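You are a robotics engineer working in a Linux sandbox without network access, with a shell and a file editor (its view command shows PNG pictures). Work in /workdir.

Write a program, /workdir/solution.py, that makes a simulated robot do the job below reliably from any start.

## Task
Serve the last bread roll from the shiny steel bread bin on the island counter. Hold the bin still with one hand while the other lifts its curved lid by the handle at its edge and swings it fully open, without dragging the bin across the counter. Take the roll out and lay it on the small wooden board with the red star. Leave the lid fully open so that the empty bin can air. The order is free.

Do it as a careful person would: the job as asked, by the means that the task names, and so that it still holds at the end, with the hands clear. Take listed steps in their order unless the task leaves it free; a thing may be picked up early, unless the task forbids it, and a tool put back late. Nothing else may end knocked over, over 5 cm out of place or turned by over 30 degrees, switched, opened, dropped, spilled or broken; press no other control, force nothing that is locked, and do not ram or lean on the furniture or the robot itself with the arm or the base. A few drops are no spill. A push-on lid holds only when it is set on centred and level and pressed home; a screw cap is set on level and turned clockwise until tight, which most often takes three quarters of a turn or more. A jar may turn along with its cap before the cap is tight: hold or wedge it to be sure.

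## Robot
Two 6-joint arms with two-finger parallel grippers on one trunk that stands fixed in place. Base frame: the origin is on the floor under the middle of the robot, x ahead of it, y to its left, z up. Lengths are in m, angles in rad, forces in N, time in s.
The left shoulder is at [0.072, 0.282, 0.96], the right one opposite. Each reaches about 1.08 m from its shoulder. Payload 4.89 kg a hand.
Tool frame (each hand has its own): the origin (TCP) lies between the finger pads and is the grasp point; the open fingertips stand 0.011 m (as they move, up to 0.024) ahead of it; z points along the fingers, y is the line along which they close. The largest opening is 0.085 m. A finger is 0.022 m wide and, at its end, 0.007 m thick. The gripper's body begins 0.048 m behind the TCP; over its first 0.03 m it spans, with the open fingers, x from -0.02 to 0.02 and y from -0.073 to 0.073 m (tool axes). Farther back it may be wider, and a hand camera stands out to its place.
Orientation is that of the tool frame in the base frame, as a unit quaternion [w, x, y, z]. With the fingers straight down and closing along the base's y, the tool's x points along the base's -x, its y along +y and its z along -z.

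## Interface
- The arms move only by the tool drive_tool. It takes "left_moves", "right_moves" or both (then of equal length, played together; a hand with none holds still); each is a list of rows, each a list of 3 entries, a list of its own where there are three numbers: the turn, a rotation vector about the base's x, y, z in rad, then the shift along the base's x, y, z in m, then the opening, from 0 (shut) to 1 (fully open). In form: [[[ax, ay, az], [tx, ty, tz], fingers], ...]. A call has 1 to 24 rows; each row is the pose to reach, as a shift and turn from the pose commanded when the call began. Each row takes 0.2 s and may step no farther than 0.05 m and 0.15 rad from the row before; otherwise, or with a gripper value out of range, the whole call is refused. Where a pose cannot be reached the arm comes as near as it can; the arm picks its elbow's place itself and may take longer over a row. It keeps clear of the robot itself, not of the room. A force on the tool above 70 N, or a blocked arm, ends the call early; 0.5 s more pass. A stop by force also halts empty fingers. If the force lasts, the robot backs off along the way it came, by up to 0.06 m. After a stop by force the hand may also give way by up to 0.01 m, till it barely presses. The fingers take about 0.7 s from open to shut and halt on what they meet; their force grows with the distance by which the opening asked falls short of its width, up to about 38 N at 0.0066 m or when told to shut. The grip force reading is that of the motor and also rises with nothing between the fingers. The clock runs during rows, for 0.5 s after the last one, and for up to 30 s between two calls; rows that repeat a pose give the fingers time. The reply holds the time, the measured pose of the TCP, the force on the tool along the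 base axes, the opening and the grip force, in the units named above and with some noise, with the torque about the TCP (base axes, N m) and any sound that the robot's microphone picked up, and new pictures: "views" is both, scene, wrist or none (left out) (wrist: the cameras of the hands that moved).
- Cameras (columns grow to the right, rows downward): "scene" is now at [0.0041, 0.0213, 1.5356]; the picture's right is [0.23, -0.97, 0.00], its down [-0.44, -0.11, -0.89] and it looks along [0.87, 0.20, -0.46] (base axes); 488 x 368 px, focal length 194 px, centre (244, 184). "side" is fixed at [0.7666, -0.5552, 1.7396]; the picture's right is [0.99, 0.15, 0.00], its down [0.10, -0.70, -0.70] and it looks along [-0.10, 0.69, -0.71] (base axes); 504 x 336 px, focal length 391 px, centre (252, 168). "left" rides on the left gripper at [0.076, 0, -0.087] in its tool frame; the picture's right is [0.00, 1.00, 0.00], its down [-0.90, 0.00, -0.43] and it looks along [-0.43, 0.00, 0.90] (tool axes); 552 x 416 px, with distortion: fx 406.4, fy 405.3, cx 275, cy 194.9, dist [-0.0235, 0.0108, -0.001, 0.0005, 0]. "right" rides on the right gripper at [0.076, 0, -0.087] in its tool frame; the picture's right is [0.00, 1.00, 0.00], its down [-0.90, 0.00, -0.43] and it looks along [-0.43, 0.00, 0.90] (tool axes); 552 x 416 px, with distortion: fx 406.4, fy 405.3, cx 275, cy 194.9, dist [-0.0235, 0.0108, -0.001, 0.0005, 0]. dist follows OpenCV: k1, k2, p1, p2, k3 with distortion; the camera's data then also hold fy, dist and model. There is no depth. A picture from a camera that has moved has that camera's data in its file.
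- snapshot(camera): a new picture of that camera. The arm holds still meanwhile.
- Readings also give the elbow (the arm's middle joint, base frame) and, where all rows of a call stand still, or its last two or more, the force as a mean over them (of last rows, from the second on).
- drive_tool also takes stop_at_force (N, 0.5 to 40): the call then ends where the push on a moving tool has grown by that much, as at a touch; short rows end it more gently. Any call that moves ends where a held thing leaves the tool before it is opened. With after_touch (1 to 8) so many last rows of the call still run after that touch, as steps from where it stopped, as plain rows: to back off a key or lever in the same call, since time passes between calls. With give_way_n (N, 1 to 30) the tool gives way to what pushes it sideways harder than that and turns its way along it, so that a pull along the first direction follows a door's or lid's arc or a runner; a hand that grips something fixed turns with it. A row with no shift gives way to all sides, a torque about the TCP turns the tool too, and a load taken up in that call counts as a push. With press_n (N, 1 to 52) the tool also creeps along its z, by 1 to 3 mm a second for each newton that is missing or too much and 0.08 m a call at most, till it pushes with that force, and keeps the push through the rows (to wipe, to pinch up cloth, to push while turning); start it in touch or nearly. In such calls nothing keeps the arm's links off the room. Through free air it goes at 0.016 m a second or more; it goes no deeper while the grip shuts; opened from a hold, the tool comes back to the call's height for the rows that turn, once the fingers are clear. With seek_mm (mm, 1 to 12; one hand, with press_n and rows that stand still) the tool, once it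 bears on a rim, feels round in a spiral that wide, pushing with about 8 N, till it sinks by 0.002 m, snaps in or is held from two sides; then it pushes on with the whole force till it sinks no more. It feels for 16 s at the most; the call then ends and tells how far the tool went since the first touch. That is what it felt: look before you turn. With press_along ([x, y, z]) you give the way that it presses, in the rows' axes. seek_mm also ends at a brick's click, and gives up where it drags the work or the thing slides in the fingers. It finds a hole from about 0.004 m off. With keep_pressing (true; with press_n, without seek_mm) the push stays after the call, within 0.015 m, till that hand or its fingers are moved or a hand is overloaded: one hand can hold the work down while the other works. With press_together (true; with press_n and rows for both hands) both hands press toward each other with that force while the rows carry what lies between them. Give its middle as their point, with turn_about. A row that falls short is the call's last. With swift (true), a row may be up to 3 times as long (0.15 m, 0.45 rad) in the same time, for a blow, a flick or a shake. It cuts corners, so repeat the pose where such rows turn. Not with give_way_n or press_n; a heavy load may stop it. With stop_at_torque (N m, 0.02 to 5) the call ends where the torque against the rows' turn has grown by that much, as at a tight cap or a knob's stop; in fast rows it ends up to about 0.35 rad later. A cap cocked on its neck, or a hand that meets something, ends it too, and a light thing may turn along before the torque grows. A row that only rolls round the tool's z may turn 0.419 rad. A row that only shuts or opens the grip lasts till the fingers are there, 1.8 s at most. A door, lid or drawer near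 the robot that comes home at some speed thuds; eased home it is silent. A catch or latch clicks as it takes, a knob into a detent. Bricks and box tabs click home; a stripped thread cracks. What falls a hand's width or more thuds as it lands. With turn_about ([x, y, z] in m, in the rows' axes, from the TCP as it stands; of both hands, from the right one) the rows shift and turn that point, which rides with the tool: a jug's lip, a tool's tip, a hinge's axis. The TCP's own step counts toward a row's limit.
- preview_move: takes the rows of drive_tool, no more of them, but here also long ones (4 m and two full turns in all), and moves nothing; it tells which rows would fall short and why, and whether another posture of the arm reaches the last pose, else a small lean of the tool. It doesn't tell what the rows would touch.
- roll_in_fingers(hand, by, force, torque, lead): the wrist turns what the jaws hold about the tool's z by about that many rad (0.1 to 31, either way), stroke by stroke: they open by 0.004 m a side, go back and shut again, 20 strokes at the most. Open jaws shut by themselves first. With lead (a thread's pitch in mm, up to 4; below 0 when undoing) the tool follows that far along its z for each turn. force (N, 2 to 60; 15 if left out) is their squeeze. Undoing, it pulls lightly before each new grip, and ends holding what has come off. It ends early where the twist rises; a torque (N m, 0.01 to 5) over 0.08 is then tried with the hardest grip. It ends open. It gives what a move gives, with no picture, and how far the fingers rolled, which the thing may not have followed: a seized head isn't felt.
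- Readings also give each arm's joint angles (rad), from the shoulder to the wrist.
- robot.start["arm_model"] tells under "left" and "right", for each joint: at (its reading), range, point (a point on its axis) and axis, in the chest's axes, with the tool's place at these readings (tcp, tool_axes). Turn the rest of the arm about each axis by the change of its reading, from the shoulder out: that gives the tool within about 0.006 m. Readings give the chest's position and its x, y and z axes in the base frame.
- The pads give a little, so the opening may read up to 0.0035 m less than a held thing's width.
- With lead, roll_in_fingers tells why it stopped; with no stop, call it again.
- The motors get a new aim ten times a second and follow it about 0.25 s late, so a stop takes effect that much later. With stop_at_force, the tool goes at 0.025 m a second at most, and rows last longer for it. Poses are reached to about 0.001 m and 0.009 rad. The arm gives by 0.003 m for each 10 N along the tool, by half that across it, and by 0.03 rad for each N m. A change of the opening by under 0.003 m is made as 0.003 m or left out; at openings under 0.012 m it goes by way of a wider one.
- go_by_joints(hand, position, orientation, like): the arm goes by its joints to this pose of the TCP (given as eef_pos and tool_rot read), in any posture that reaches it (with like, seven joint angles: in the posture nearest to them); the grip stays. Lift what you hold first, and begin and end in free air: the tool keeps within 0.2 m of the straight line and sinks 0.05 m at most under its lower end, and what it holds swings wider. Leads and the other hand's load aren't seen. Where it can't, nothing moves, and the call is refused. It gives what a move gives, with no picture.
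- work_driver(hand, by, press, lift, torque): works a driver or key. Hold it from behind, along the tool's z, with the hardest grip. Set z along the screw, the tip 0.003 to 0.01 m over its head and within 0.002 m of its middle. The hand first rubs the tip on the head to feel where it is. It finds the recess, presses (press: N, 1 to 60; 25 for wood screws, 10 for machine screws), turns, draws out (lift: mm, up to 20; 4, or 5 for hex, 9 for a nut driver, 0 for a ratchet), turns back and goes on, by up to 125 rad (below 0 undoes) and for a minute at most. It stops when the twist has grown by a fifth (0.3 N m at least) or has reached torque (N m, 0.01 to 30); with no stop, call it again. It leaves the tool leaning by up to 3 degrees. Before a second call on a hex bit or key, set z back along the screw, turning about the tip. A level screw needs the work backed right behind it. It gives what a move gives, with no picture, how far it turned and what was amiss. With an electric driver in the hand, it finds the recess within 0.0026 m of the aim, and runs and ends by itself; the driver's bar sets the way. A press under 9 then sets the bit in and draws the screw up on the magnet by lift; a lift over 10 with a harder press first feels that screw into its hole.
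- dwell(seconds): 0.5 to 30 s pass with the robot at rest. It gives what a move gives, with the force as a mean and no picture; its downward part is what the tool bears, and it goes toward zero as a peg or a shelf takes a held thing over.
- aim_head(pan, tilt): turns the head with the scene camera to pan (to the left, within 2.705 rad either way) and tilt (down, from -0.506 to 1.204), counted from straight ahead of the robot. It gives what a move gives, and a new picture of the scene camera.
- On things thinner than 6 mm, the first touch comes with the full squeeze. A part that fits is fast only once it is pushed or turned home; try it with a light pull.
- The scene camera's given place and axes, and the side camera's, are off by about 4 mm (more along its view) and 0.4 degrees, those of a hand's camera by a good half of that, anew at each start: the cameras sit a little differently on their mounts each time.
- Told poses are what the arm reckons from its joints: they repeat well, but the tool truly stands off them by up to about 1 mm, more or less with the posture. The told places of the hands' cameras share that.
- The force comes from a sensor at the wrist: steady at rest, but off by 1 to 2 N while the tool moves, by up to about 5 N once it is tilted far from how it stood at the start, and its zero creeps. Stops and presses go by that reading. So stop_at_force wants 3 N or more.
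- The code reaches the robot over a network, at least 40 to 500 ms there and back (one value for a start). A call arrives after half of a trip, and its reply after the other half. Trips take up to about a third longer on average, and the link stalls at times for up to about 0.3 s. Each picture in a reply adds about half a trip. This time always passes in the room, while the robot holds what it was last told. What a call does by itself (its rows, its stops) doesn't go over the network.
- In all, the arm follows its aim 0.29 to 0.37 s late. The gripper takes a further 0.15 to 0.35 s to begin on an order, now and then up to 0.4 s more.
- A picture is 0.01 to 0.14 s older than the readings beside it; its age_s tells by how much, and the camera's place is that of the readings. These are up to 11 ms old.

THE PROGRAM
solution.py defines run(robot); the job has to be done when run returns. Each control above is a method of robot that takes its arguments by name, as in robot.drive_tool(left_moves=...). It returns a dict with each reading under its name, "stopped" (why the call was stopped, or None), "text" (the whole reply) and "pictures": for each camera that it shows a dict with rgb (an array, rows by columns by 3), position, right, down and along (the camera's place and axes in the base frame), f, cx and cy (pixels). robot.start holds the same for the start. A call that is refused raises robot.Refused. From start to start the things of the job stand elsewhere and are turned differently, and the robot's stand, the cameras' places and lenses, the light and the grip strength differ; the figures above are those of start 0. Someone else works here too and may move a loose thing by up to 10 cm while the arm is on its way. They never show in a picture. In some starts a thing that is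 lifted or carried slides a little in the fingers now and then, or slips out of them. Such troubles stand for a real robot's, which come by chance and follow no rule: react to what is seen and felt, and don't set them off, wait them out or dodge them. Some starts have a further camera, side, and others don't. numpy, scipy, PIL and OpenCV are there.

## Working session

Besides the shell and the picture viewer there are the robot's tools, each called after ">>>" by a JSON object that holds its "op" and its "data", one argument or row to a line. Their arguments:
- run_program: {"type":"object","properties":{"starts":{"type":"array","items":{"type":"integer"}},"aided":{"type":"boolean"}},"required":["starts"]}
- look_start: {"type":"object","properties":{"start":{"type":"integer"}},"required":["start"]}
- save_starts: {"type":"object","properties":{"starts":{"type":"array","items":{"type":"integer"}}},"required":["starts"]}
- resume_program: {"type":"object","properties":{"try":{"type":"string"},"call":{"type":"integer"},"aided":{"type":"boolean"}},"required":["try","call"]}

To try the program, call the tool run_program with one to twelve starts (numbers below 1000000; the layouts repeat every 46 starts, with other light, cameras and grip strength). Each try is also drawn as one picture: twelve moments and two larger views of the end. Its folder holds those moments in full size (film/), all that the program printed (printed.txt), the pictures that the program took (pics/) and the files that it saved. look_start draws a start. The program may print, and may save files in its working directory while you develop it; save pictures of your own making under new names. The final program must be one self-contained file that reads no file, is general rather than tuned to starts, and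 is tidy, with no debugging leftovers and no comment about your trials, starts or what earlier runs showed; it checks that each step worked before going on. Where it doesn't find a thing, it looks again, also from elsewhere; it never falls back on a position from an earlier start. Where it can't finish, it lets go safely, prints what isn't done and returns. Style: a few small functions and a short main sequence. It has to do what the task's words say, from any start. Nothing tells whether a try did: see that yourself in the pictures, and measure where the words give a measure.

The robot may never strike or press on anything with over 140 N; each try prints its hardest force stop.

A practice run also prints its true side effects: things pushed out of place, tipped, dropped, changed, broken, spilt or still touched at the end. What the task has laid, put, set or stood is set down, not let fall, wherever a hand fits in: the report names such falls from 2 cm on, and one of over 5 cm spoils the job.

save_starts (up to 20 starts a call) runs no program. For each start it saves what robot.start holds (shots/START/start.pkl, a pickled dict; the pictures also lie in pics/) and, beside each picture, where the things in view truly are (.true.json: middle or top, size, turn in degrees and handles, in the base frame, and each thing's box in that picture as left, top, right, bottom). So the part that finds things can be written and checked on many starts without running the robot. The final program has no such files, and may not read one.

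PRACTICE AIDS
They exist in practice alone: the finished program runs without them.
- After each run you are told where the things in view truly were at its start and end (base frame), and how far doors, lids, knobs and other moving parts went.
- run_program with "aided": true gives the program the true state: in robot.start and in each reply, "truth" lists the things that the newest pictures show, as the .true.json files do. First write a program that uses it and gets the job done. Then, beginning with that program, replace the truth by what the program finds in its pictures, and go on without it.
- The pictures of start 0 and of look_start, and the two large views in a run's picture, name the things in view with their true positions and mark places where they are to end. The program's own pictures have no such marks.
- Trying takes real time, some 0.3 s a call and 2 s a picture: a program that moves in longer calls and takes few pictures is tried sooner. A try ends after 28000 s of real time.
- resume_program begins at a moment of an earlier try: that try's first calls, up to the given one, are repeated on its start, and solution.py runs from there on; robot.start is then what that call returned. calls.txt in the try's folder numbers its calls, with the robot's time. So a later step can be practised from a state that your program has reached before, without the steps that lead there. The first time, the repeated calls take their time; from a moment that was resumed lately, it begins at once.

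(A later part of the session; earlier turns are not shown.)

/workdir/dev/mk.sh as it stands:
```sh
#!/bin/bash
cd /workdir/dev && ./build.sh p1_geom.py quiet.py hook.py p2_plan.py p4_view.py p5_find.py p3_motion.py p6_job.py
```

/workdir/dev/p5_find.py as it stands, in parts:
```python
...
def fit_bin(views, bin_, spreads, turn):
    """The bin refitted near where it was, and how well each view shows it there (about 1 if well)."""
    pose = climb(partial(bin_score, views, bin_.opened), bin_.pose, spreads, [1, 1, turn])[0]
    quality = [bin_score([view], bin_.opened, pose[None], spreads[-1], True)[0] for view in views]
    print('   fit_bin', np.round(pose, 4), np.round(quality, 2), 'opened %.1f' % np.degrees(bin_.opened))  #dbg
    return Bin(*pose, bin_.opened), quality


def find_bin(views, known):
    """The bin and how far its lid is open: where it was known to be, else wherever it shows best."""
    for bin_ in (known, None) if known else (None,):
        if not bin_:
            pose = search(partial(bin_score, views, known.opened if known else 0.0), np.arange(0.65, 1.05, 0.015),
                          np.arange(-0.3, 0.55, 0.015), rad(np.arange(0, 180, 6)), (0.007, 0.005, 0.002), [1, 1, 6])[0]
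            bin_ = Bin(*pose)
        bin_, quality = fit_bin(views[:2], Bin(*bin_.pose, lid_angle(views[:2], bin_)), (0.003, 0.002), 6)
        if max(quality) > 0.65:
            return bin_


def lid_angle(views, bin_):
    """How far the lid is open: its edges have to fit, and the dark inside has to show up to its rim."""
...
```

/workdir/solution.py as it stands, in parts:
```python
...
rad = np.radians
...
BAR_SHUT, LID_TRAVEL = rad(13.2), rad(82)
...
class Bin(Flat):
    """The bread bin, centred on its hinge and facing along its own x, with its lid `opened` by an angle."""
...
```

```bash
cd /workdir/dev; cat p3_motion.py p6_job.py
```

```text
from p5_find import *  #dev


# ---------------------------------------------------------------- moving

class Unfinished(Exception):
    """The job cannot go on."""


class Arms:
    """The robot, its latest readings, and what each hand was last told."""

    def __init__(self, robot):
        self.robot, self.now = robot, robot.start
        self.width = {hand: min(self.now[hand + "_gripper_width"], JAW) for hand in SIDE}
        self.aim = {hand: self.pose(hand) for hand in SIDE}
        self.mount = {hand: mount_error(self.now["pictures"][hand], *self.pose(hand)) for hand in SIDE}
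        self.cameras = [*SIDE] + [camera for camera in self.now["pictures"] if camera not in SIDE]

    def pose(self, hand):
        return (np.array(self.now[hand + "_eef_pos"]),
                Rotation.from_quat(np.roll(self.now[hand + "_tool_rot"], -1)).as_matrix())

    def joints(self, hand):
        return np.delete(self.now[hand + "_joint angles"], 2)

    def force_at_rest(self, hand):
        self.now = self.robot.dwell(seconds=0.5)
        return np.array(self.now[hand + "_contact_force"])

    def balls(self, hand):
        return arm_balls(hand, self.joints(hand), self.width[hand])

    def look(self, cameras=None):
        """New views from these cameras, or from all with the hands' first."""
        balls = [self.balls(hand) for hand in SIDE]
        shifts = {hand: self.pose(hand)[1] @ self.mount[hand] for hand in SIDE}
        return [View(self.robot.snapshot(camera=camera)["pictures"][camera], shifts.get(camera, 0), balls)
                for camera in cameras or self.cameras]

    def follow(self, hand, p, R, **options):
        """Drive through these poses, one a row. False if something stopped the hand."""
        for k in range(0, len(p), 24):
            p0, R0 = self.aim[hand]
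            turns = Rotation.from_matrix(R[k:k + 24] @ R0.T).as_rotvec()
            rows = [[t.tolist(), s.tolist(), self.width[hand] / JAW] for t, s in zip(turns, p[k:k + 24] - p0)]
            self.now = self.robot.drive_tool(**{hand + "_moves": rows}, **options)
            if self.now["stopped"]:
                print('   STOP', hand, self.now["stopped"][:100])  #dbg
                self.aim[hand] = self.pose(hand)
                return False
            self.aim[hand] = p[k:k + 24][-1], R[k:k + 24][-1]
        return True

    def line(self, hand, p, R=None, step=0.02, **options):
        """Drive straight to a pose."""
        p0, R0 = self.aim[hand]
        turn = np.zeros(3) if R is None else Rotation.from_matrix(R @ R0.T).as_rotvec()
        rows = int(max(norm(p - p0) / step, norm(turn) / 0.1)) + 1
        share = np.arange(1, rows + 1)[:, None] / rows
        return self.follow(hand, p0 + share * (p - p0), Rotation.from_rotvec(share * turn).as_matrix() @ R0, **options)

    def touch(self, hand, p, force):
        """Creep toward p until the hand bears on something or gets no farther. False if it meets nothing."""
        way, free = unit(p - self.aim[hand][0]), self.force_at_rest(hand)
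        for _ in range(3):
            before = self.aim[hand][0]
            if self.line(hand, p, step=0.001, stop_at_force=force):
                return False
            print('   touch', hand, 'push %.1f' % ((free - self.force_at_rest(hand)) @ way), np.round(self.pose(hand)[0] - p, 4))  #dbg
            if norm(self.aim[hand][0] - before) < 0.0015 or (free - self.force_at_rest(hand)) @ way > 1:
                break
        return True

    def grip(self, hand, width):
        self.width[hand] = float(np.clip(width, 0, JAW))
        self.line(hand, self.aim[hand][0])

    def route(self, hand, goal, distance):
        """Joint angles along a way to goal that keeps clear of the things and the other arm."""
        start, other = self.joints(hand), self.balls(OTHER[hand])
        share = np.linspace(0, 1, 25)[:, None]
        straight = start + share * (goal - start)

        def gaps(q):
            balls = arm_balls(hand, q, self.width[hand])
            return np.minimum((distance(balls[0]) - balls[1]).min(-1), arm_gap(balls, other) - 0.015)

        first, last = gaps(straight[[0, -1]])
        wanted = np.minimum(0.04, np.minimum(first + 0.1 * share[:, 0], last + 0.1 * (1 - share[:, 0])))
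        rng, bend, best = np.random.default_rng(0), np.zeros((2, 6)), np.inf
        shapes = np.hstack([np.sin(np.pi * share), 0.5 * np.sin(2 * np.pi * share)])
        for spread in (0, 0.3, 0.3, 0.2, 0.15, 0.1, 0.05):
            bends = bend + spread * rng.normal(size=(60 if spread else 1, 2, 6))
            q = straight + shapes @ bends
            lack = np.maximum(wanted - gaps(q), 0).max(-1)
            lack += 0.1 * np.maximum(min(joint_room(start), 0) - joint_room(q), 0).max(-1)
            cost = lack + 0.004 * norm(bends).sum(-1)
            if cost.min() < best:
                best, bend, worst = cost.min(), bends[cost.argmin()], lack[cost.argmin()]
            if worst < 0.003:
                break
        way = straight + shapes @ bend
        print('   route', hand, 'lack %.3f gaps %.3f %.3f min %.3f bend %.2f' % (worst, first, last, gaps(way).min(), norm(bend).sum()))  #dbg
        return way if gaps(way).min() > min(first, last, 0.015) - 0.004 else None

    def travel(self, hand, p, R, distance, step=0.035):
        """Go to a pose through free air. False if there is no way or the hand did not get there."""
        way = self.route(hand, joints_for(hand, p, R), distance)
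        if way is None:
            return False
        ps, Rs = links(hand, way)[:2]
        turns = Rotation.from_matrix(Rs[1:] @ np.swapaxes(Rs[:-1], 1, 2)).magnitude()
        rows = np.r_[0, np.cumsum(np.maximum(norm(np.diff(ps, axis=0)) / step, turns / 0.095) + 1e-6)]
        marks = np.linspace(0, rows[-1], int(rows[-1]) + 2)[1:]
        self.aim[hand] = links(hand, way[0])[:2]
        self.follow(hand, *links(hand, np.stack([np.interp(marks, rows, q) for q in way.T], -1))[:2])
        self.aim[hand] = self.pose(hand)
        print('   travel', hand, np.round(self.aim[hand][0] - p, 4), 'rows', len(marks))  #dbg
        return norm(self.aim[hand][0] - p) < 0.012
from p3_motion import *  #dev


# ---------------------------------------------------------------- the job

# For each hand: where its camera stands and the y that it looks at. The later ones serve to look again.
LOOKOUTS = [{"left": ((0.56, 0.3, 1.45), 0.2), "right": ((0.56, -0.2, 1.45), -0.02)},
            {"left": ((0.58, 0.5, 1.4), 0.35), "right": ((0.56, -0.05, 1.35), -0.05)},
            {"left": ((0.56, 0.1, 1.37), 0.1), "right": ((0.58, -0.4, 1.42), -0.25)}]
FULLY_OPEN = LID_TRAVEL - rad(2.5)


def stand_back(arms, counter, hands=(*SIDE,), lookout=LOOKOUTS[0]):
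    """Bring the hands, open, to where they are clear of everything and overlook the counter."""
    for hand in hands * 2:
        eye, y = lookout[hand]
        p, R = camera_pose(np.array(eye), np.array([0.85, y, HINGE_Z]), [-1, 0, 0])
        if norm(arms.pose(hand)[0] - p) > 0.012:
            arms.width[hand] = JAW
            arms.travel(hand, p, R, counter.distance)


def survey(arms, counter, lookouts=LOOKOUTS):
    """Find the bin with its lid, the board, the bowl and some bare counter; returns the hands' views."""
    print('SURVEY')  #dbg
    views = []
    for lookout in lookouts:
        stand_back(arms, counter, lookout=lookout)
        views = arms.look() + views
        bin_, board = find_bin(views, counter.bin), find_board(views)
        if bin_ and board:
            counter.bin, counter.board = bin_, board
            counter.bowl = counter.bowl or find_bowl(views, bin_)
            counter.bare = bare_spots(views[:2], counter)
            return views[:2]
    raise Unfinished("the board is not to be seen" if bin_ else "the bread bin is not to be seen")


def hold_bin(arms, hand, p, R):
    """Press the shut fingertips down on the rim of an end wall. False if they did not meet it."""
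    met = arms.line(hand, p + 0.008 * UP, R, step=0.005, stop_at_force=8) and arms.touch(hand, p - 0.006 * UP, 4)
    if met:
        free = arms.force_at_rest(hand)
        arms.follow(hand, *(np.array([part] * 8) for part in arms.aim[hand]), press_n=25, press_along=[0, 0, -1], keep_pressing=True)
        print('   hold', np.round(arms.pose(hand)[0] - p, 4), arms.force_at_rest(hand) - free)  #dbg
        return (arms.force_at_rest(hand) - free)[2] > 10
    return False


def on_handle(arms, hand):
    return 0.004 < arms.now[hand + "_gripper_width"] < 0.014


def swing_lid(arms, hand, bin_, how):
    """Take the handle and swing the lid until its stop is felt."""
    if not arms.line(hand, *swing_pose(bin_, *how, bin_.opened), step=0.004, stop_at_force=6):
        return
    arms.grip(hand, 0)
    for last, step, force in [(LID_TRAVEL - rad(4), rad(2), 20)] * 3 + [(LID_TRAVEL + rad(5), rad(0.4), 4)] * 3:
        p, R = arms.pose(hand)
        f, _, h = bin_.local(p + (fingertip(0.01) - 0.011) * R[:, 2])
        opened = np.arctan2(h, f) - BAR_SHUT
        print('   swing %.1f' % np.degrees(opened), arms.now[hand + "_gripper_width"], arms.now[hand + "_contact_force"])  #dbg
        if not on_handle(arms, hand):
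            return
        bin_.opened = float(np.clip(opened, 0, LID_TRAVEL))
        if opened < min(last - 1.5 * step, LID_TRAVEL - rad(0.7)):
            arms.follow(hand, *swing_pose(bin_, *how, np.arange(opened + step, last, step)), stop_at_force=force)


def try_opening(arms, counter):
    """One hand holds the bin down while the other swings the lid; both end just clear of the bin."""
    cost, holder, opener, hold, swing = plan_opening(counter)
    print('OPEN', cost, holder, np.round(hold, 2), np.round(swing, 2))  #dbg
    if cost >= HOPELESS:
        raise Unfinished("the hands cannot reach the bin and its handle together")
    (p, R), (bar_p, bar_R) = hold_pose(counter.bin, *hold), swing_pose(counter.bin, *swing, counter.bin.opened)
    arms.width.update({holder: 0.0, opener: 0.026})
    if not (arms.travel(opener, bar_p - 0.09 * bar_R[:, 2], bar_R, counter.distance)
            and arms.travel(holder, p + 0.06 * UP, R, counter.distance)):
        return
    bin_, quality = fit_bin(arms.look([holder, opener]), counter.bin, (0.002, 0.001), 0)
    if min(quality) < 0.45:
        return
    counter.bin = bin_
    if hold_bin(arms, holder, *hold_pose(bin_, *hold)):
        swing_lid(arms, opener, bin_, swing)
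        arms.grip(opener, 0.022)
        arms.line(opener, arms.aim[opener][0] - 0.05 * arms.aim[opener][1][:, 2])
    arms.line(holder, arms.aim[holder][0] + 0.05 * UP)


def open_bin(arms, counter):
    """Open the lid until the cameras show it fully open; returns the hands' last views."""
    views = survey(arms, counter)
    for _ in range(4):
        if counter.bin.opened < FULLY_OPEN:
            try_opening(arms, counter)
            views = survey(arms, counter)
    if counter.bin.opened < FULLY_OPEN:
        raise Unfinished("the lid is not fully open")
    return views


def locate_roll(arms, counter, views):
    """Look at the roll from close by: where the views suggest it, in the bin, on the board; else survey anew."""
    print('LOCATE')  #dbg
    for lookout in LOOKOUTS[1:] + [None]:
        guess = find_roll(views, counter)
        for target in [thing.centre for thing in (guess, counter.bin, Flat(*counter.board.pose, HINGE_Z)) if thing]:
            looks = {hand: plan_look(hand, target, counter, arms.joints(hand)) for hand in SIDE}
            hand = min(looks, key=lambda hand: looks[hand][0])
            print('   look', hand, '%.2f' % looks[hand][0])  #dbg
            stand_back(arms, counter, (OTHER[hand],))
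            if looks[hand][0] < HOPELESS and arms.travel(hand, *looks[hand][1:], counter.distance):
                roll = find_roll(arms.look([hand]), counter)
                if roll:
                    return roll
        if lookout:
            views = survey(arms, counter, [lookout] + LOOKOUTS)
    raise Unfinished("the roll is not to be seen")


def holds_roll(arms, hand):
    """Whether the hand's camera sees crust where it would else see the grey faces of the pads."""
    p, R = arms.pose(hand)
    faces = np.stack(grid([-0.005, 0.005], [-ROLL_GRIP / 2, ROLL_GRIP / 2], [0, 0.006, 0.012]), -1)
    view, = arms.look([hand])
    warmth = view.sample(view.warmth, p + faces @ R.T, 0.0005)
    print('   holds', np.round(warmth, 2), arms.now[hand + "_gripper_width"], [arms.robot.dwell(seconds=0.5)[hand + "_finger_force"] for _ in range(3)])  #dbg
    return np.mean(warmth > 0.33) > 0.3


def pick_roll(arms, counter, roll, plan, wary):
    """Reach in along the plan's path, take the roll gently and come out again. True if it is then held."""
    hand, path, passed = plan.hand, plan.path, []
    stand_back(arms, counter, (OTHER[hand],))
    if not arms.travel(hand, path[3], plan.R, counter.distance):
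        return False
    for k in (2, 1, 0):
        if k == 0 and wary:
            shift = np.abs((find_roll(arms.look([hand]), counter, roll.centre, -1).centre - roll.centre) @ plan.R)
            print('   shift', np.round(shift, 4))  #dbg
            if (shift > [0.02, 0.008, 0.02]).any():
                break
        passed.append(path[k + 1])
        arms.line(hand, path[k], plan.R, step=0.005, stop_at_force=5)
        if norm(arms.pose(hand)[0] - path[k]) > 0.007:
            break
    else:
        arms.grip(hand, ROLL_GRIP)
    for p in reversed(passed):
        arms.line(hand, p, step=0.012)
    return arms.width[hand] < JAW and holds_roll(arms, hand)


def set_down(arms, hand, p, R):
    """Lower the roll from above p until it is borne, let go of it and withdraw."""
    borne = (not arms.line(hand, p + 0.02 * UP, R, step=0.004, stop_at_force=5)) or arms.touch(hand, p - 0.025 * UP, 3)
    print('   set down', borne, np.round(arms.pose(hand)[0] - p, 4))  #dbg
    arms.grip(hand, JAW)
    arms.line(hand, above(*arms.aim[hand]), step=0.01)


def lay_roll(arms, counter, hand, offset, R, detour):
    """Bring the held roll over the board, check that the board is still there, and set the roll down."""
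    for _ in range(3):
        (p,), (drop_R,), (cost,) = plan_drop(hand, offset[None], R[None], landing_spots(counter, detour), counter.distance)
        print('LAY', np.round(p, 3), '%.2f' % cost)  #dbg
        if cost >= HOPELESS or not arms.travel(hand, above(p, drop_R), drop_R, counter.distance, 0.025):
            return False
        if not holds_roll(arms, hand):
            return False
        before, counter.board = counter.board, find_board(arms.look()) or counter.board
        if norm(before.centre - counter.board.centre) < 0.015:
            break
    set_down(arms, hand, p, drop_R)
    return True


def move_roll(arms, counter, roll, wary):
    """Carry the roll to the board or, if no hand can, to where the other one can take it. True if it was set down."""
    detour = 3 if counter.bin.holds(roll.centre) else 50
    plan = plan_carry(roll, landing_spots(counter), counter)
    if plan.cost > detour:
        plan = plan_carry(roll, landing_spots(counter, detour), counter)
    print('CARRY', plan.hand, '%.2f' % plan.cost)  #dbg
    if plan.cost >= HOPELESS:
        raise Unfinished("no hand can take the roll where it lies")
    if not pick_roll(arms, counter, roll, plan, wary):
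        return False
    if lay_roll(arms, counter, plan.hand, plan.path[0] - roll.centre, plan.R, detour):
        return True
    if holds_roll(arms, plan.hand) and arms.travel(plan.hand, plan.path[3], plan.R, counter.distance):
        for p in plan.path[2:0:-1]:
            arms.line(plan.hand, p, step=0.005, stop_at_force=5)
        set_down(arms, plan.hand, plan.path[0], plan.R)
    return False


def serve_roll(arms, counter, views):
    """Move the roll until it has been set down and is seen lying well on the board."""
    laid = False
    for attempt in range(7):
        roll = locate_roll(arms, counter, views)
        if laid and counter.on_board(roll.centre, 0.025):
            return
        laid = attempt < 6 and move_roll(arms, counter, roll, wary=attempt < 2)
        views = survey(arms, counter)
    raise Unfinished("the roll is not on the board")


def run(robot):
    arms, counter = Arms(robot), Counter()
    hook(arms)  #dbg
    left_to_do = "open the lid and lay the roll on the board"
    try:
        views = open_bin(arms, counter)
        left_to_do = "lay the roll on the board"
        serve_roll(arms, counter, views)
        left_to_do = "leave the lid fully open"
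        open_bin(arms, counter)
        print("Done: the roll lies on the board and the lid is fully open.")
    except (Unfinished, robot.Refused) as reason:
        print(f"Could not {left_to_do}: {reason}")
        stand_back(arms, counter)
```

```bash
cd /workdir/dev; python - <<'E'
import re
s=open('p5_find.py').read()
old="""        bin_, quality = fit_bin(views[:2], Bin(*bin_.pose, lid_angle(views[:2], bin_)), (0.003, 0.002), 6)
"""
new="""        opened = lid_angle(views[:2], bin_)
        if known and abs(opened - known.opened) < rad(4.5):
            opened = known.opened  # The hand on the handle tells the angle more finely than the cameras.
        bin_, quality = fit_bin(views[:2], Bin(*bin_.pose, opened), (0.003, 0.002), 6)
"""
assert old in s
open('p5_find.py','w').write(s.replace(old,new))
s=open('p6_job.py').read()
s=s.replace("FULLY_OPEN = LID_TRAVEL - rad(2.5)","FULLY_OPEN = LID_TRAVEL - rad(2)")
open('p6_job.py','w').write(s)
E
./mk.sh; cat build.sh; wc -l ../solution.py; ls ../; ls ../runs 2>/dev/null | tail
```

```text
992 ../solution.py
#!/bin/bash
# usage: build.sh part... ; FINAL=1 strips the debugging lines
cd /workdir/dev
if [ -n "$FINAL" ]; then cat "$@" | grep -v -E "#dev$|#dbg$" > ../solution.py; else cat "$@" | grep -v -E "#dev$" > ../solution.py; fi
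python3 -m py_compile ../solution.py && wc -l ../solution.py
992 ../solution.py
__pycache__
dev
pics
runs
shots
solution.py
start0
006_start4
006_start46
006_start59
006_start6
006_start77
007_start46
008_start46
009_start0
009_start1
009_start17
```

>>> {"op": "run_program", "data": {
  "starts": [0,2,3,4,5,6,7,8,9,10,25,29]
}}

```text
start 0: the program ran to its end; ended at 161 s after 84 calls; force stops 0; side effects: none; picture: runs/010_start0/film.png
truly, at the start (base frame, m): bread bin middle [0.91, 0.2, 1.029], turned -90.0 degrees; bread bin lid middle [0.835, 0.2, 1.06], turned to -0.0 degrees (shut 0.0, open 82.0); breakfast board middle [0.894, -0.078, 0.956], turned 99.0 degrees
truly, at the end (base frame, m): bread bin middle [0.91, 0.2, 1.029], turned -90.0 degrees; bread bin lid middle [0.979, 0.2, 1.065], turned to 82.0 degrees (shut 0.0, open 82.0); bread roll middle [0.896, -0.077, 0.982]; breakfast board middle [0.894, -0.078, 0.956], turned 99.0 degrees; apple middle [0.793, -0.33, 0.988], turned 90.0 degrees
truly, parts that move: bread bin lid turns from 0 (shut) to 82 (open) degrees: -0 at the start, -0 to 82 on the way, 82 at the end; tin cupboard top drawer slides from 0 (shut) to 225 (open) mm: 0 at the start, 0 to 0 on the way, 0 at the end

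start 2: the program ran to its end; ended at 160 s after 82 calls; force stops 0; side effects: none; picture: runs/010_start2/film.png
truly, at the start (base frame, m): bread bin middle [0.895, 0.178, 1.029], turned -90.0 degrees; bread bin lid middle [0.82, 0.179, 1.06], turned to -0.0 degrees (shut 0.0, open 82.0); breakfast board middle [0.944, -0.079, 0.956], turned 80.0 degrees
truly, at the end (base frame, m): bread bin middle [0.895, 0.178, 1.029], turned -90.0 degrees; bread bin lid middle [0.964, 0.178, 1.065], turned to 82.0 degrees (shut 0.0, open 82.0); bread roll middle [0.947, -0.077, 0.982]; breakfast board middle [0.944, -0.079, 0.956], turned 80.0 degrees
truly, parts that move: bread bin lid turns from 0 (shut) to 82 (open) degrees: -0 at the start, -0 to 82 on the way, 82 at the end; tin cupboard top drawer slides from 0 (shut) to 225 (open) mm: 0 at the start, 0 to 0 on the way, 0 at the end

start 3: the program ran to its end; ended at 165 s after 89 calls; force stops 0; side effects: none; picture: runs/010_start3/film.png
truly, at the start (base frame, m): bread bin middle [0.874, 0.211, 1.029], turned -99.0 degrees; bread bin lid middle [0.8, 0.223, 1.06], turned to -0.0 degrees (shut 0.0, open 82.0); breakfast board middle [0.836, -0.11, 0.956], turned -87.0 degrees
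truly, at the end (base frame, m): bread bin middle [0.874, 0.211, 1.029], turned -99.0 degrees; bread bin lid middle [0.942, 0.201, 1.065], turned to 82.0 degrees (shut 0.0, open 82.0); bread roll middle [0.841, -0.11, 0.982]; breakfast board middle [0.836, -0.11, 0.956], turned -87.0 degrees
truly, parts that move: bread bin lid turns from 0 (shut) to 82 (open) degrees: -0 at the start, -0 to 82 on the way, 82 at the end; tin cupboard top drawer slides from 0 (shut) to 225 (open) mm: 0 at the start, 0 to 0 on the way, 0 at the end

start 4: the program ran to its end; ended at 176 s after 84 calls; force stops 0; side effects: none; picture: runs/010_start4/film.png
truly, at the start (base frame, m): bread bin middle [0.812, 0.205, 1.029], turned -147.0 degrees; bread bin lid middle [0.771, 0.268, 1.06], turned to -0.0 degrees (shut 0.0, open 82.0); breakfast board middle [0.676, -0.176, 0.956], turned -98.0 degrees
truly, at the end (base frame, m): bread bin middle [0.812, 0.205, 1.029], turned -147.0 degrees; bread bin lid middle [0.849, 0.148, 1.065], turned to 82.0 degrees (shut 0.0, open 82.0); bread roll middle [0.681, -0.172, 0.982]; breakfast board middle [0.676, -0.176, 0.956], turned -98.0 degrees
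truly, parts that move: bread bin lid turns from 0 (shut) to 82 (open) degrees: -0 at the start, -0 to 82 on the way, 82 at the end; tin cupboard top drawer slides from 0 (shut) to 225 (open) mm: 0 at the start, 0 to 0 on the way, 0 at the end; salad cupboard top drawer slides from 0 (shut) to 225 (open) mm: 0 at the start, 0 to 0 on the way, 0 at the end

start 5: the program ran to its end; ended at 163 s after 81 calls; force stops 0; side effects: none; picture: runs/010_start5/film.png
truly, at the start (base frame, m): bread bin middle [0.823, 0.164, 1.029], turned -29.0 degrees; bread bin lid middle [0.787, 0.099, 1.06], turned to -0.0 degrees (shut 0.0, open 82.0); breakfast board middle [0.906, -0.174, 0.956], turned -71.0 degrees
truly, at the end (base frame, m): bread bin middle [0.823, 0.165, 1.029], turned -29.0 degrees; bread bin lid middle [0.856, 0.225, 1.065], turned to 82.0 degrees (shut 0.0, open 82.0); bread roll middle [0.911, -0.177, 0.982]; breakfast board middle [0.906, -0.174, 0.956], turned -71.0 degrees
truly, parts that move: bread bin lid turns from 0 (shut) to 82 (open) degrees: -0 at the start, -0 to 82 on the way, 82 at the end; tin cupboard top drawer slides from 0 (shut) to 225 (open) mm: 0 at the start, 0 to 0 on the way, 0 at the end

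start 6: the program ran to its end; ended at 174 s after 82 calls; force stops 0; side effects: none; picture: runs/010_start6/film.png
truly, at the start (base frame, m): bread bin middle [0.96, 0.15, 1.029], turned -90.0 degrees; bread bin lid middle [0.885, 0.15, 1.06], turned to -0.0 degrees (shut 0.0, open 82.0); breakfast board middle [0.849, -0.088, 0.956], turned -88.0 degrees
truly, at the end (base frame, m): bread bin middle [0.96, 0.15, 1.029], turned -90.0 degrees; bread bin lid middle [1.029, 0.15, 1.065], turned to 82.0 degrees (shut 0.0, open 82.0); bread roll middle [0.853, -0.085, 0.982]; breakfast board middle [0.849, -0.088, 0.956], turned -88.0 degrees
truly, parts that move: bread bin lid turns from 0 (shut) to 82 (open) degrees: -0 at the start, -0 to 82 on the way, 82 at the end; tin cupboard top drawer slides from 0 (shut) to 225 (open) mm: 0 at the start, 0 to 0 on the way, 0 at the end

start 7: the program ran to its end; ended at 146 s after 80 calls; force stops 0; side effects: none; picture: runs/010_start7/film.png
truly, at the start (base frame, m): bread bin middle [0.91, 0.15, 1.029], turned -90.0 degrees; bread bin lid middle [0.835, 0.15, 1.06], turned to -0.0 degrees (shut 0.0, open 82.0); breakfast board middle [0.82, -0.133, 0.956], turned 71.0 degrees
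truly, at the end (base frame, m): bread bin middle [0.91, 0.15, 1.029], turned -90.0 degrees; bread bin lid middle [0.979, 0.15, 1.065], turned to 82.0 degrees (shut 0.0, open 82.0); bread roll middle [0.824, -0.134, 0.982]; breakfast board middle [0.82, -0.133, 0.956], turned 71.0 degrees
truly, parts that move: bread bin lid turns from 0 (shut) to 82 (open) degrees: -0 at the start, -0 to 82 on the way, 82 at the end; tin cupboard top drawer slides from 0 (shut) to 225 (open) mm: 0 at the start, 0 to 0 on the way, 0 at the end; salad cupboard top drawer slides from 0 (shut) to 225 (open) mm: 0 at the start, 0 to 0 on the way, 0 at the end

start 8: the program ran to its end; ended at 155 s after 80 calls; force stops 0; side effects: none; picture: runs/010_start8/film.png
truly, at the start (base frame, m): bread bin middle [0.908, 0.232, 1.029], turned -109.0 degrees; bread bin lid middle [0.837, 0.257, 1.06], turned to -0.0 degrees (shut 0.0, open 82.0); breakfast board middle [0.86, -0.046, 0.956], turned 80.0 degrees
truly, at the end (base frame, m): bread bin middle [0.908, 0.232, 1.029], turned -109.0 degrees; bread bin lid middle [0.973, 0.21, 1.065], turned to 82.0 degrees (shut 0.0, open 82.0); bread roll middle [0.863, -0.048, 0.982]; breakfast board middle [0.86, -0.046, 0.956], turned 80.0 degrees; apple middle [0.793, -0.33, 0.988], turned 90.0 degrees
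truly, parts that move: bread bin lid turns from 0 (shut) to 82 (open) degrees: -0 at the start, -0 to 82 on the way, 82 at the end; tin cupboard top drawer slides from 0 (shut) to 225 (open) mm: 0 at the start, 0 to 0 on the way, 0 at the end

start 9: the program ran to its end; ended at 181 s after 80 calls; force stops 0; side effects: none; picture: runs/010_start9/film.png
truly, at the start (base frame, m): bread bin middle [0.874, 0.222, 1.029], turned -109.0 degrees; bread bin lid middle [0.803, 0.247, 1.06], turned to -0.0 degrees (shut 0.0, open 82.0); breakfast board middle [0.844, -0.095, 0.956], turned 82.0 degrees
truly, at the end (base frame, m): bread bin middle [0.874, 0.222, 1.029], turned -109.0 degrees; bread bin lid middle [0.939, 0.199, 1.065], turned to 82.0 degrees (shut 0.0, open 82.0); bread roll middle [0.848, -0.093, 0.982]; breakfast board middle [0.844, -0.095, 0.956], turned 82.0 degrees
truly, parts that move: bread bin lid turns from 0 (shut) to 82 (open) degrees: -0 at the start, -0 to 82 on the way, 82 at the end; tin cupboard top drawer slides from 0 (shut) to 225 (open) mm: 0 at the start, 0 to 0 on the way, 0 at the end; salad cupboard top drawer slides from 0 (shut) to 225 (open) mm: 0 at the start, 0 to 0 on the way, 0 at the end

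start 10: the program ran to its end; ended at 102 s after 42 calls; force stops 0; side effects: none; picture: runs/010_start10/film.png
truly, at the start (base frame, m): bread bin middle [0.901, 0.169, 1.029], turned -14.0 degrees; bread bin lid middle [0.882, 0.097, 1.06], turned to -0.0 degrees (shut 0.0, open 82.0); breakfast board middle [0.805, -0.16, 0.956], turned 86.0 degrees
truly, at the end (base frame, m): bread bin middle [0.901, 0.169, 1.029], turned -14.0 degrees; bread bin lid middle [0.918, 0.236, 1.065], turned to 82.0 degrees (shut 0.0, open 82.0); bread roll middle [0.827, 0.166, 0.981]; breakfast board middle [0.805, -0.16, 0.956], turned 86.0 degrees
truly, parts that move: bread bin lid turns from 0 (shut) to 82 (open) degrees: -0 at the start, -0 to 82 on the way, 82 at the end; tin cupboard top drawer slides from 0 (shut) to 225 (open) mm: 0 at the start, 0 to 0 on the way, 0 at the end

start 25: the program ran to its end; ended at 241 s after 122 calls; force stops 0; side effects: none; picture: runs/010_start25/film.png
truly, at the start (base frame, m): bread bin middle [0.86, 0.173, 1.029], turned -157.0 degrees; bread bin lid middle [0.831, 0.242, 1.06], turned to -0.0 degrees (shut 0.0, open 82.0); breakfast board middle [0.924, -0.126, 0.956], turned 177.0 degrees
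truly, at the end (base frame, m): bread bin middle [0.86, 0.173, 1.029], turned -157.0 degrees; bread bin lid middle [0.887, 0.11, 1.065], turned to 82.0 degrees (shut 0.0, open 82.0); bread roll middle [0.921, -0.125, 0.982]; breakfast board middle [0.924, -0.126, 0.956], turned 177.0 degrees
truly, parts that move: bread bin lid turns from 0 (shut) to 82 (open) degrees: -0 at the start, -0 to 82 on the way, 82 at the end; tin cupboard top drawer slides from 0 (shut) to 225 (open) mm: 0 at the start, 0 to 0 on the way, 0 at the end

start 29: the program ran to its end; ended at 221 s after 119 calls; force stops 0; side effects: none; picture: runs/010_start29/film.png
truly, at the start (base frame, m): bread bin middle [0.853, 0.22, 1.029], turned -143.0 degrees; bread bin lid middle [0.808, 0.28, 1.06], turned to -0.0 degrees (shut 0.0, open 82.0); breakfast board middle [0.948, -0.089, 0.956], turned -9.0 degrees
truly, at the end (base frame, m): bread bin middle [0.853, 0.22, 1.029], turned -143.0 degrees; bread bin lid middle [0.894, 0.165, 1.065], turned to 82.0 degrees (shut 0.0, open 82.0); bread roll middle [0.946, -0.086, 0.982]; breakfast board middle [0.948, -0.089, 0.956], turned -9.0 degrees
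truly, parts that move: bread bin lid turns from 0 (shut) to 82 (open) degrees: -0 at the start, -0 to 82 on the way, 82 at the end; tin cupboard top drawer slides from 0 (shut) to 225 (open) mm: 0 at the start, 0 to 0 on the way, 0 at the end
```

```bash
cd /workdir/runs; cat 010_start10/printed.txt; cat 010_start10/dbg.txt
```

```text
   mount [-0.0005  0.0007 -0.0005] 2.07
   mount [ 0.0003 -0.0035  0.0002] 2.09
SURVEY
   route left lack 0.000 gaps 0.128 0.141 min 0.128 bend 0.00
   travel left [ 0.     -0.0002 -0.0008] rows 8
   route right lack 0.000 gaps 0.101 0.137 min 0.101 bend 0.00
   travel right [-0.0007 -0.0005  0.0003] rows 7
   pic 0 survey left t 5
   pic 1 survey right t 5
   pic 2 survey scene t 5
   pic 3 survey side t 5
   lid 0 margin 49 edges alone 0
   fit_bin [0.8997 0.1697 4.4622] [0.89 0.86] opened 0.0
   board [ 0.804  -0.157   3.0794] 4.41 [1.23, 1.32, 0.8, 1.06]
   bowl [ 0.8927 -0.3753  0.    ] 2.02
OPEN 1.6326159302512402 left [-1.    1.57  0.    0.31 -0.63 -1.  ] [-0.52  0.26 -0.87  1.  ]
   route right lack 0.000 gaps 0.137 0.051 min 0.051 bend 0.00
   travel right [-0.0003  0.0013 -0.0003] rows 30
   route left lack 0.000 gaps 0.140 0.059 min 0.059 bend 0.00
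   travel left [ 0.0002  0.0003 -0.0005] rows 7
   pic 4 try_opening left t 24
   pic 5 try_opening right t 24
   fit_bin [0.9007 0.1703 4.4622] [1.14 0.7 ] opened 0.0
   STOP left stopped in row 14 (left hand): the force on the tool changed by as much as was asked; the commanded 
   touch left push -0.1 [0.0003 0.     0.0051]
   STOP left stopped in row 4 (left hand): the force on the tool changed by as much as was asked; the commanded p
   touch left push 0.1 [0.0003 0.     0.0051]
   hold [-0.      0.0002 -0.0011] [ 0.8 -1.7 22.8]
   swing -0.1 0.0079 [0.7, 0.8, 4.5]
   swing 77.5 0.0079 [0.0, -2.1, -1.2]
   swing 77.5 0.0079 [0.0, -2.1, -1.2]
   swing 77.5 0.0079 [0.0, -2.1, -1.2]
   STOP right stopped in row 14 (right hand): the force on the tool changed by as much as was asked; the commanded
   swing 81.4 0.0079 [1.7, 0.1, -0.1]
   swing 81.4 0.0079 [1.7, 0.1, -0.1]
SURVEY
   route left lack 0.000 gaps 0.029 0.141 min 0.029 bend 0.00
   travel left [-0.0003  0.0004 -0.0006] rows 7
   route right lack 0.000 gaps 0.033 0.137 min 0.033 bend 0.00
   travel right [ 0.0001 -0.0006  0.0008] rows 30
   pic 6 survey left t 78
   pic 7 survey right t 78
   pic 8 survey scene t 78
   pic 9 survey side t 78
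   lid 82 margin 66 edges alone 82
   fit_bin [0.8997 0.172  4.4682] [0.92 0.91] opened 81.4
   board [ 0.804  -0.156   3.0838] 4.45 [1.25, 1.31, 0.83, 1.05]
LOCATE
   roll [0.8248 0.1654 6.0716] 1.04 [0.11, 0.93]
   look right 0.19
   route right lack 0.000 gaps 0.137 0.116 min 0.116 bend 0.00
   travel right [ 0.001  -0.0007 -0.0003] rows 27
   pic 10 locate_roll right t 88
   roll [0.8306 0.1612 2.898 ] 0.97 [0.97]
   carry left [102.9    0.2    0.14] z [ 0.19  0.47 -0.86] x [-0.68 -0.57 -0.46]
   carry right [102.32   0.24   0.13] z [-0.17  0.81 -0.56] x [-0.24  0.51  0.82]
   carry left [102.9    0.2    0.14] z [ 0.19  0.47 -0.86] x [-0.68 -0.57 -0.46]
   carry right [102.32   0.24   0.13] z [-0.17  0.81 -0.56] x [-0.24  0.51  0.82]
CARRY right 102.68
Could not lay the roll on the board: no hand can take the roll where it lies
   route right lack 0.000 gaps 0.115 0.137 min 0.115 bend 0.00
   travel right [-0.0003  0.0004 -0.001 ] rows 27
```

```bash
cd /workdir/runs; cat 010_start25/printed.txt; cat 010_start25/dbg.txt | grep -v pic; grep -H -E "^(OPEN|CARRY|LAY)" 010_*/dbg.txt | cut -c1-150; cat 010_*/printed.txt
```

```text
   mount [ 0.0007  0.0002 -0.0008] 1.95
   mount [-0.0033  0.0013  0.0027] 1.94
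SURVEY
   route left lack 0.000 gaps 0.136 0.141 min 0.136 bend 0.00
   travel left [ 0.0007  0.0005 -0.0004] rows 10
   route right lack 0.000 gaps 0.117 0.137 min 0.116 bend 0.00
   travel right [-0.0002  0.      0.0013] rows 9
   lid 0 margin 42 edges alone 0
   fit_bin [0.8593 0.1733 1.9697] [0.94 0.98] opened 0.0
   board [ 0.919  -0.127   4.6884] 4.44 [1.18, 1.22, 0.78, 1.26]
   bowl [ 0.8887 -0.386   0.    ] 2.71
OPEN 0.25100475390424787 right [ 1.    1.57  0.    0.31  0.63 -1.  ] [ 0.35  0.26 -0.26 -1.  ]
   route left lack 0.000 gaps 0.141 0.068 min 0.067 bend 0.00
   travel left [ 0.0004 -0.0005 -0.0002] rows 29
   route right lack 0.000 gaps 0.137 0.059 min 0.059 bend 0.00
   travel right [-0.0002  0.0005 -0.    ] rows 10
   fit_bin [0.8603 0.1733 1.9697] [1.22 0.67] opened 0.0
   STOP right stopped in row 12 (right hand): the force on the tool changed by as much as was asked; the commanded
   touch right push 0.6 [-0.0003  0.0003  0.0062]
   STOP right stopped in row 4 (right hand): the force on the tool changed by as much as was asked; the commanded 
   touch right push 1.6 [0.0004 0.0006 0.0063]
   hold [0.0001 0.0002 0.0001] [ 2.1  1.5 20.7]
   swing 0.3 0.008 [-2.8, -1.2, -2.4]
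   swing 76.1 0.008 [2.0, 1.9, -1.0]
   swing 76.1 0.008 [2.0, 1.9, -1.0]
   swing 76.1 0.008 [2.0, 1.9, -1.0]
   STOP left stopped in row 18 (left hand): the force on the tool changed by as much as was asked; the commanded 
   swing 82.0 0.008 [2.4, 1.4, -1.2]
   swing 82.0 0.008 [2.4, 1.4, -1.2]
SURVEY
   route left lack 0.000 gaps 0.056 0.141 min 0.056 bend 0.00
   travel left [ 0.0008  0.0005 -0.0009] rows 30
   route right lack 0.000 gaps 0.028 0.137 min 0.028 bend 0.00
   travel right [-0.0003  0.0002 -0.0001] rows 11
   lid 82 margin 24 edges alone 82
   fit_bin [0.859  0.1733 1.9697] [0.81 1.14] opened 82.0
   board [ 0.919  -0.126   4.6884] 4.41 [1.17, 1.25, 0.78, 1.21]
LOCATE
   roll [0.9154 0.2202 0.3396] 1.02 [1.0, 0.02]
   look left 0.11
   route left lack 0.000 gaps 0.141 0.077 min 0.077 bend 0.00
   travel left [-0.0012 -0.0009  0.0017] rows 13
   roll [0.9136 0.2242 0.4232] 0.96 [0.96]
   carry left [1.4900e+00 5.0000e-02 1.0111e+02] z [ 0.51 -0.28 -0.81] x [-0.79  0.23 -0.57]
   carry right [120.38 121.35   0.89] z [ 0.85  0.27 -0.45] x [0.46 0.02 0.89]
   carry left [1.03 0.1  3.  ] z [ 0.54 -0.2  -0.82] x [-0.77  0.29 -0.57]
   carry right [120.38 121.35   0.89] z [ 0.85  0.27 -0.45] x [0.46 0.02 0.89]
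CARRY left 4.13
   route left lack 0.000 gaps 0.078 0.067 min 0.066 bend 0.00
   travel left [-0.0001  0.0007  0.0007] rows 19
   roll [0.9146 0.2242 6.2716] 0.95 [0.95]
   shift [0.0008 0.0004 0.0005]
   holds [0.52 0.77 0.83 0.76 0.75 0.87 0.78 0.86 0.92 0.72 0.89 0.9 ] 0.0461 [1.6, 1.7, 1.3]
LAY [ 0.745 -0.081  0.978] 3.00
   route left lack 0.000 gaps 0.076 0.052 min 0.047 bend 1.50
   travel left [-0.0002 -0.0008 -0.0001] rows 65
   holds [0.5  0.71 0.61 0.79 0.82 0.72 0.61 0.54 0.56 0.71 0.79 0.92] 0.0461 [1.7, 1.1, 1.6]
   board [ 0.92   -0.126   4.6644] 2.39 [-0.09, 1.25, 0.01, 1.21]
   STOP left stopped in row 24 (left hand): the force on the tool changed by as much as was asked; the commanded 
   touch left push 1.4 [ 0.0003 -0.0001  0.0244]
   STOP left stopped in row 7 (left hand): the force on the tool changed by as much as was asked; the commanded p
   touch left push 2.6 [ 0.0001 -0.0001  0.0209]
   set down True [ 0.0001 -0.0001 -0.0041]
SURVEY
   route left lack 0.000 gaps 0.041 0.141 min 0.041 bend 1.16
   travel left [0.0002 0.0004 0.0003] rows 29
   lid 82 margin 24 edges alone 82
   fit_bin [0.859  0.1733 1.9697] [0.82 1.14] opened 82.0
   board [ 0.919  -0.126   4.6906] 4.41 [1.18, 1.25, 0.77, 1.21]
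LOCATE
   roll [ 0.756  -0.0776  0.5316] 1.75 [0.86, 0.89]
   look right 0.02
   route right lack 0.000 gaps 0.138 0.116 min 0.116 bend 0.00
   travel right [-0.0005 -0.0002 -0.0001] rows 6
   roll [ 0.7584 -0.079   3.7852] 0.96 [0.96]
   carry left [  0.26   0.   101.12] z [ 0.49  0.3  -0.82] x [0.7  0.43 0.57]
   carry right [0.19 0.   0.  ] z [ 0.19  0.15 -0.97] x [-0.78 -0.58 -0.24]
CARRY right 0.19
   route right lack 0.000 gaps 0.116 0.104 min 0.104 bend 0.00
   travel right [-0.0002 -0.0004  0.0004] rows 9
   roll [ 0.7572 -0.0786  0.6472] 0.77 [0.77]
   shift [0.0007 0.001  0.0002]
   holds [0.68 0.85 0.82 0.78 0.84 0.81 0.75 0.63 0.62 0.76 0.82 0.94] 0.0461 [1.3, 1.1, 1.5]
LAY [ 0.917 -0.126  0.991] 0.00
   route right lack 0.000 gaps 0.105 0.056 min 0.056 bend 0.00
   travel right [ 0.0005 -0.0003 -0.0006] rows 9
   holds [0.61 0.8  0.89 0.76 0.76 0.95 0.67 0.78 0.6  0.82 0.97 0.99] 0.0461 [0.8, 1.6, 1.5]
   board [ 0.919  -0.127   4.6884] 3.81 [0.91, 1.06, 0.77, 1.08]
   STOP right stopped in row 23 (right hand): the force on the tool changed by as much as was asked; the commanded
   touch right push 1.8 [-0.0001  0.0004  0.026 ]
   set down True [-0.0001  0.0004  0.001 ]
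SURVEY
   route right lack 0.000 gaps 0.046 0.137 min 0.046 bend 0.00
   travel right [-0.0001  0.0006  0.0004] rows 13
   lid 82 margin 25 edges alone 82
   fit_bin [0.859  0.1733 1.9697] [0.8  1.15] opened 82.0
   board [ 0.92   -0.127   4.6764] 4.25 [1.08, 1.22, 0.69, 1.25]
LOCATE
   roll [ 0.9188 -0.1248 -0.056 ] 1.45 [0.58, 0.86]
   look right 0.04
   route right lack 0.000 gaps 0.138 0.115 min 0.115 bend 0.00
   travel right [ 0.     -0.0004  0.0002] rows 8
   roll [ 0.9206 -0.1258  0.0276] 0.94 [0.94]
SURVEY
   route right lack 0.000 gaps 0.115 0.137 min 0.115 bend 0.00
   travel right [ 0.0001  0.0002 -0.0001] rows 8
   lid 82 margin 26 edges alone 82
   fit_bin [0.859  0.1733 1.9697] [0.8  1.11] opened 82.0
   board [ 0.92   -0.127   4.6764] 4.24 [1.09, 1.21, 0.69, 1.25]
Done: the roll lies on the board and the lid is fully open.
010_start0/dbg.txt:OPEN 0.2152122070793096 right [ 1.    1.57  0.    0.31 -0.63 -1.  ] [ 0.    0.26 -0.52 -1.  ]
010_start0/dbg.txt:CARRY left 0.79
010_start0/dbg.txt:LAY [ 0.884 -0.076  0.989] 0.00
010_start10/dbg.txt:OPEN 1.6326159302512402 left [-1.    1.57  0.    0.31 -0.63 -1.  ] [-0.52  0.26 -0.87  1.  ]
010_start10/dbg.txt:CARRY right 102.68
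010_start2/dbg.txt:OPEN 0.2152122070793096 right [ 1.    1.57  0.    0.31 -0.63 -1.  ] [ 0.    0.26 -0.52 -1.  ]
010_start2/dbg.txt:CARRY left 0.94
010_start2/dbg.txt:LAY [ 0.935 -0.077  0.989] 0.18
010_start25/dbg.txt:OPEN 0.25100475390424787 right [ 1.    1.57  0.    0.31  0.63 -1.  ] [ 0.35  0.26 -0.26 -1.  ]
010_start25/dbg.txt:CARRY left 4.13
010_start25/dbg.txt:LAY [ 0.745 -0.081  0.978] 3.00
010_start25/dbg.txt:CARRY right 0.19
010_start25/dbg.txt:LAY [ 0.917 -0.126  0.991] 0.00
010_start29/dbg.txt:OPEN 0.17789657315543783 right [ 1.    1.57  0.    0.31  0.21 -1.  ] [ 0.17  0.26 -0.26 -1.  ]
010_start29/dbg.txt:CARRY left 3.77
010_start29/dbg.txt:LAY [0.705 0.002 0.977] 3.10
010_start29/dbg.txt:CARRY right 0.22
010_start29/dbg.txt:LAY [ 0.942 -0.088  0.99 ] 0.00
010_start3/dbg.txt:OPEN 0.2152122070793096 right [ 1.    1.57  0.    0.31 -0.42 -1.  ] [ 0.    0.26 -0.52 -1.  ]
010_start3/dbg.txt:CARRY left 0.76
010_start3/dbg.txt:CARRY left 0.84
010_start3/dbg.txt:LAY [ 0.833 -0.104  0.989] 0.00
010_start4/dbg.txt:OPEN 0.1698456355343848 right [ 1.    1.57  0.    0.31  0.63 -1.  ] [ 0.17  0.26  0.   -1.  ]
010_start4/dbg.txt:CARRY left 0.90
010_start4/dbg.txt:LAY [ 0.672 -0.175  0.989] 0.00
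010_start5/dbg.txt:OPEN 0.5950520217831953 left [-1.    1.57  0.    0.31 -0.63 -1.  ] [ 0.    0.26 -0.87 -1.  ]
010_start5/dbg.txt:CARRY right 1.07
010_start5/dbg.txt:LAY [ 0.904 -0.169  0.99 ] 0.00
010_start6/dbg.txt:OPEN 0.37689553667865117 right [ 1.    1.57  0.    0.31 -0.84 -1.  ] [ 0.    0.26 -0.7  -1.  ]
010_start6/dbg.txt:CARRY left 1.01
010_start6/dbg.txt:LAY [ 0.844 -0.089  0.989] 0.00
010_start7/dbg.txt:OPEN 0.21601711126449197 right [ 1.    1.57  0.    0.31 -0.63 -1.  ] [ 0.    0.26 -0.52 -1.  ]
010_start7/dbg.txt:CARRY left 0.86
010_start7/dbg.txt:LAY [ 0.812 -0.131  0.989] 0.00
010_start8/dbg.txt:OPEN 0.2152122070793096 right [ 1.    1.57  0.    0.31 -0.63 -1.  ] [ 0.    0.26 -0.52 -1.  ]
010_start8/dbg.txt:CARRY left 0.96
010_start8/dbg.txt:LAY [ 0.853 -0.043  0.989] 0.00
010_start9/dbg.txt:OPEN 0.2152122070793096 right [ 1.    1.57  0.    0.31 -0.63 -1.  ] [ 0.    0.26 -0.52 -1.  ]
010_start9/dbg.txt:CARRY left 0.63
010_start9/dbg.txt:LAY [ 0.838 -0.096  0.989] 0.02
```

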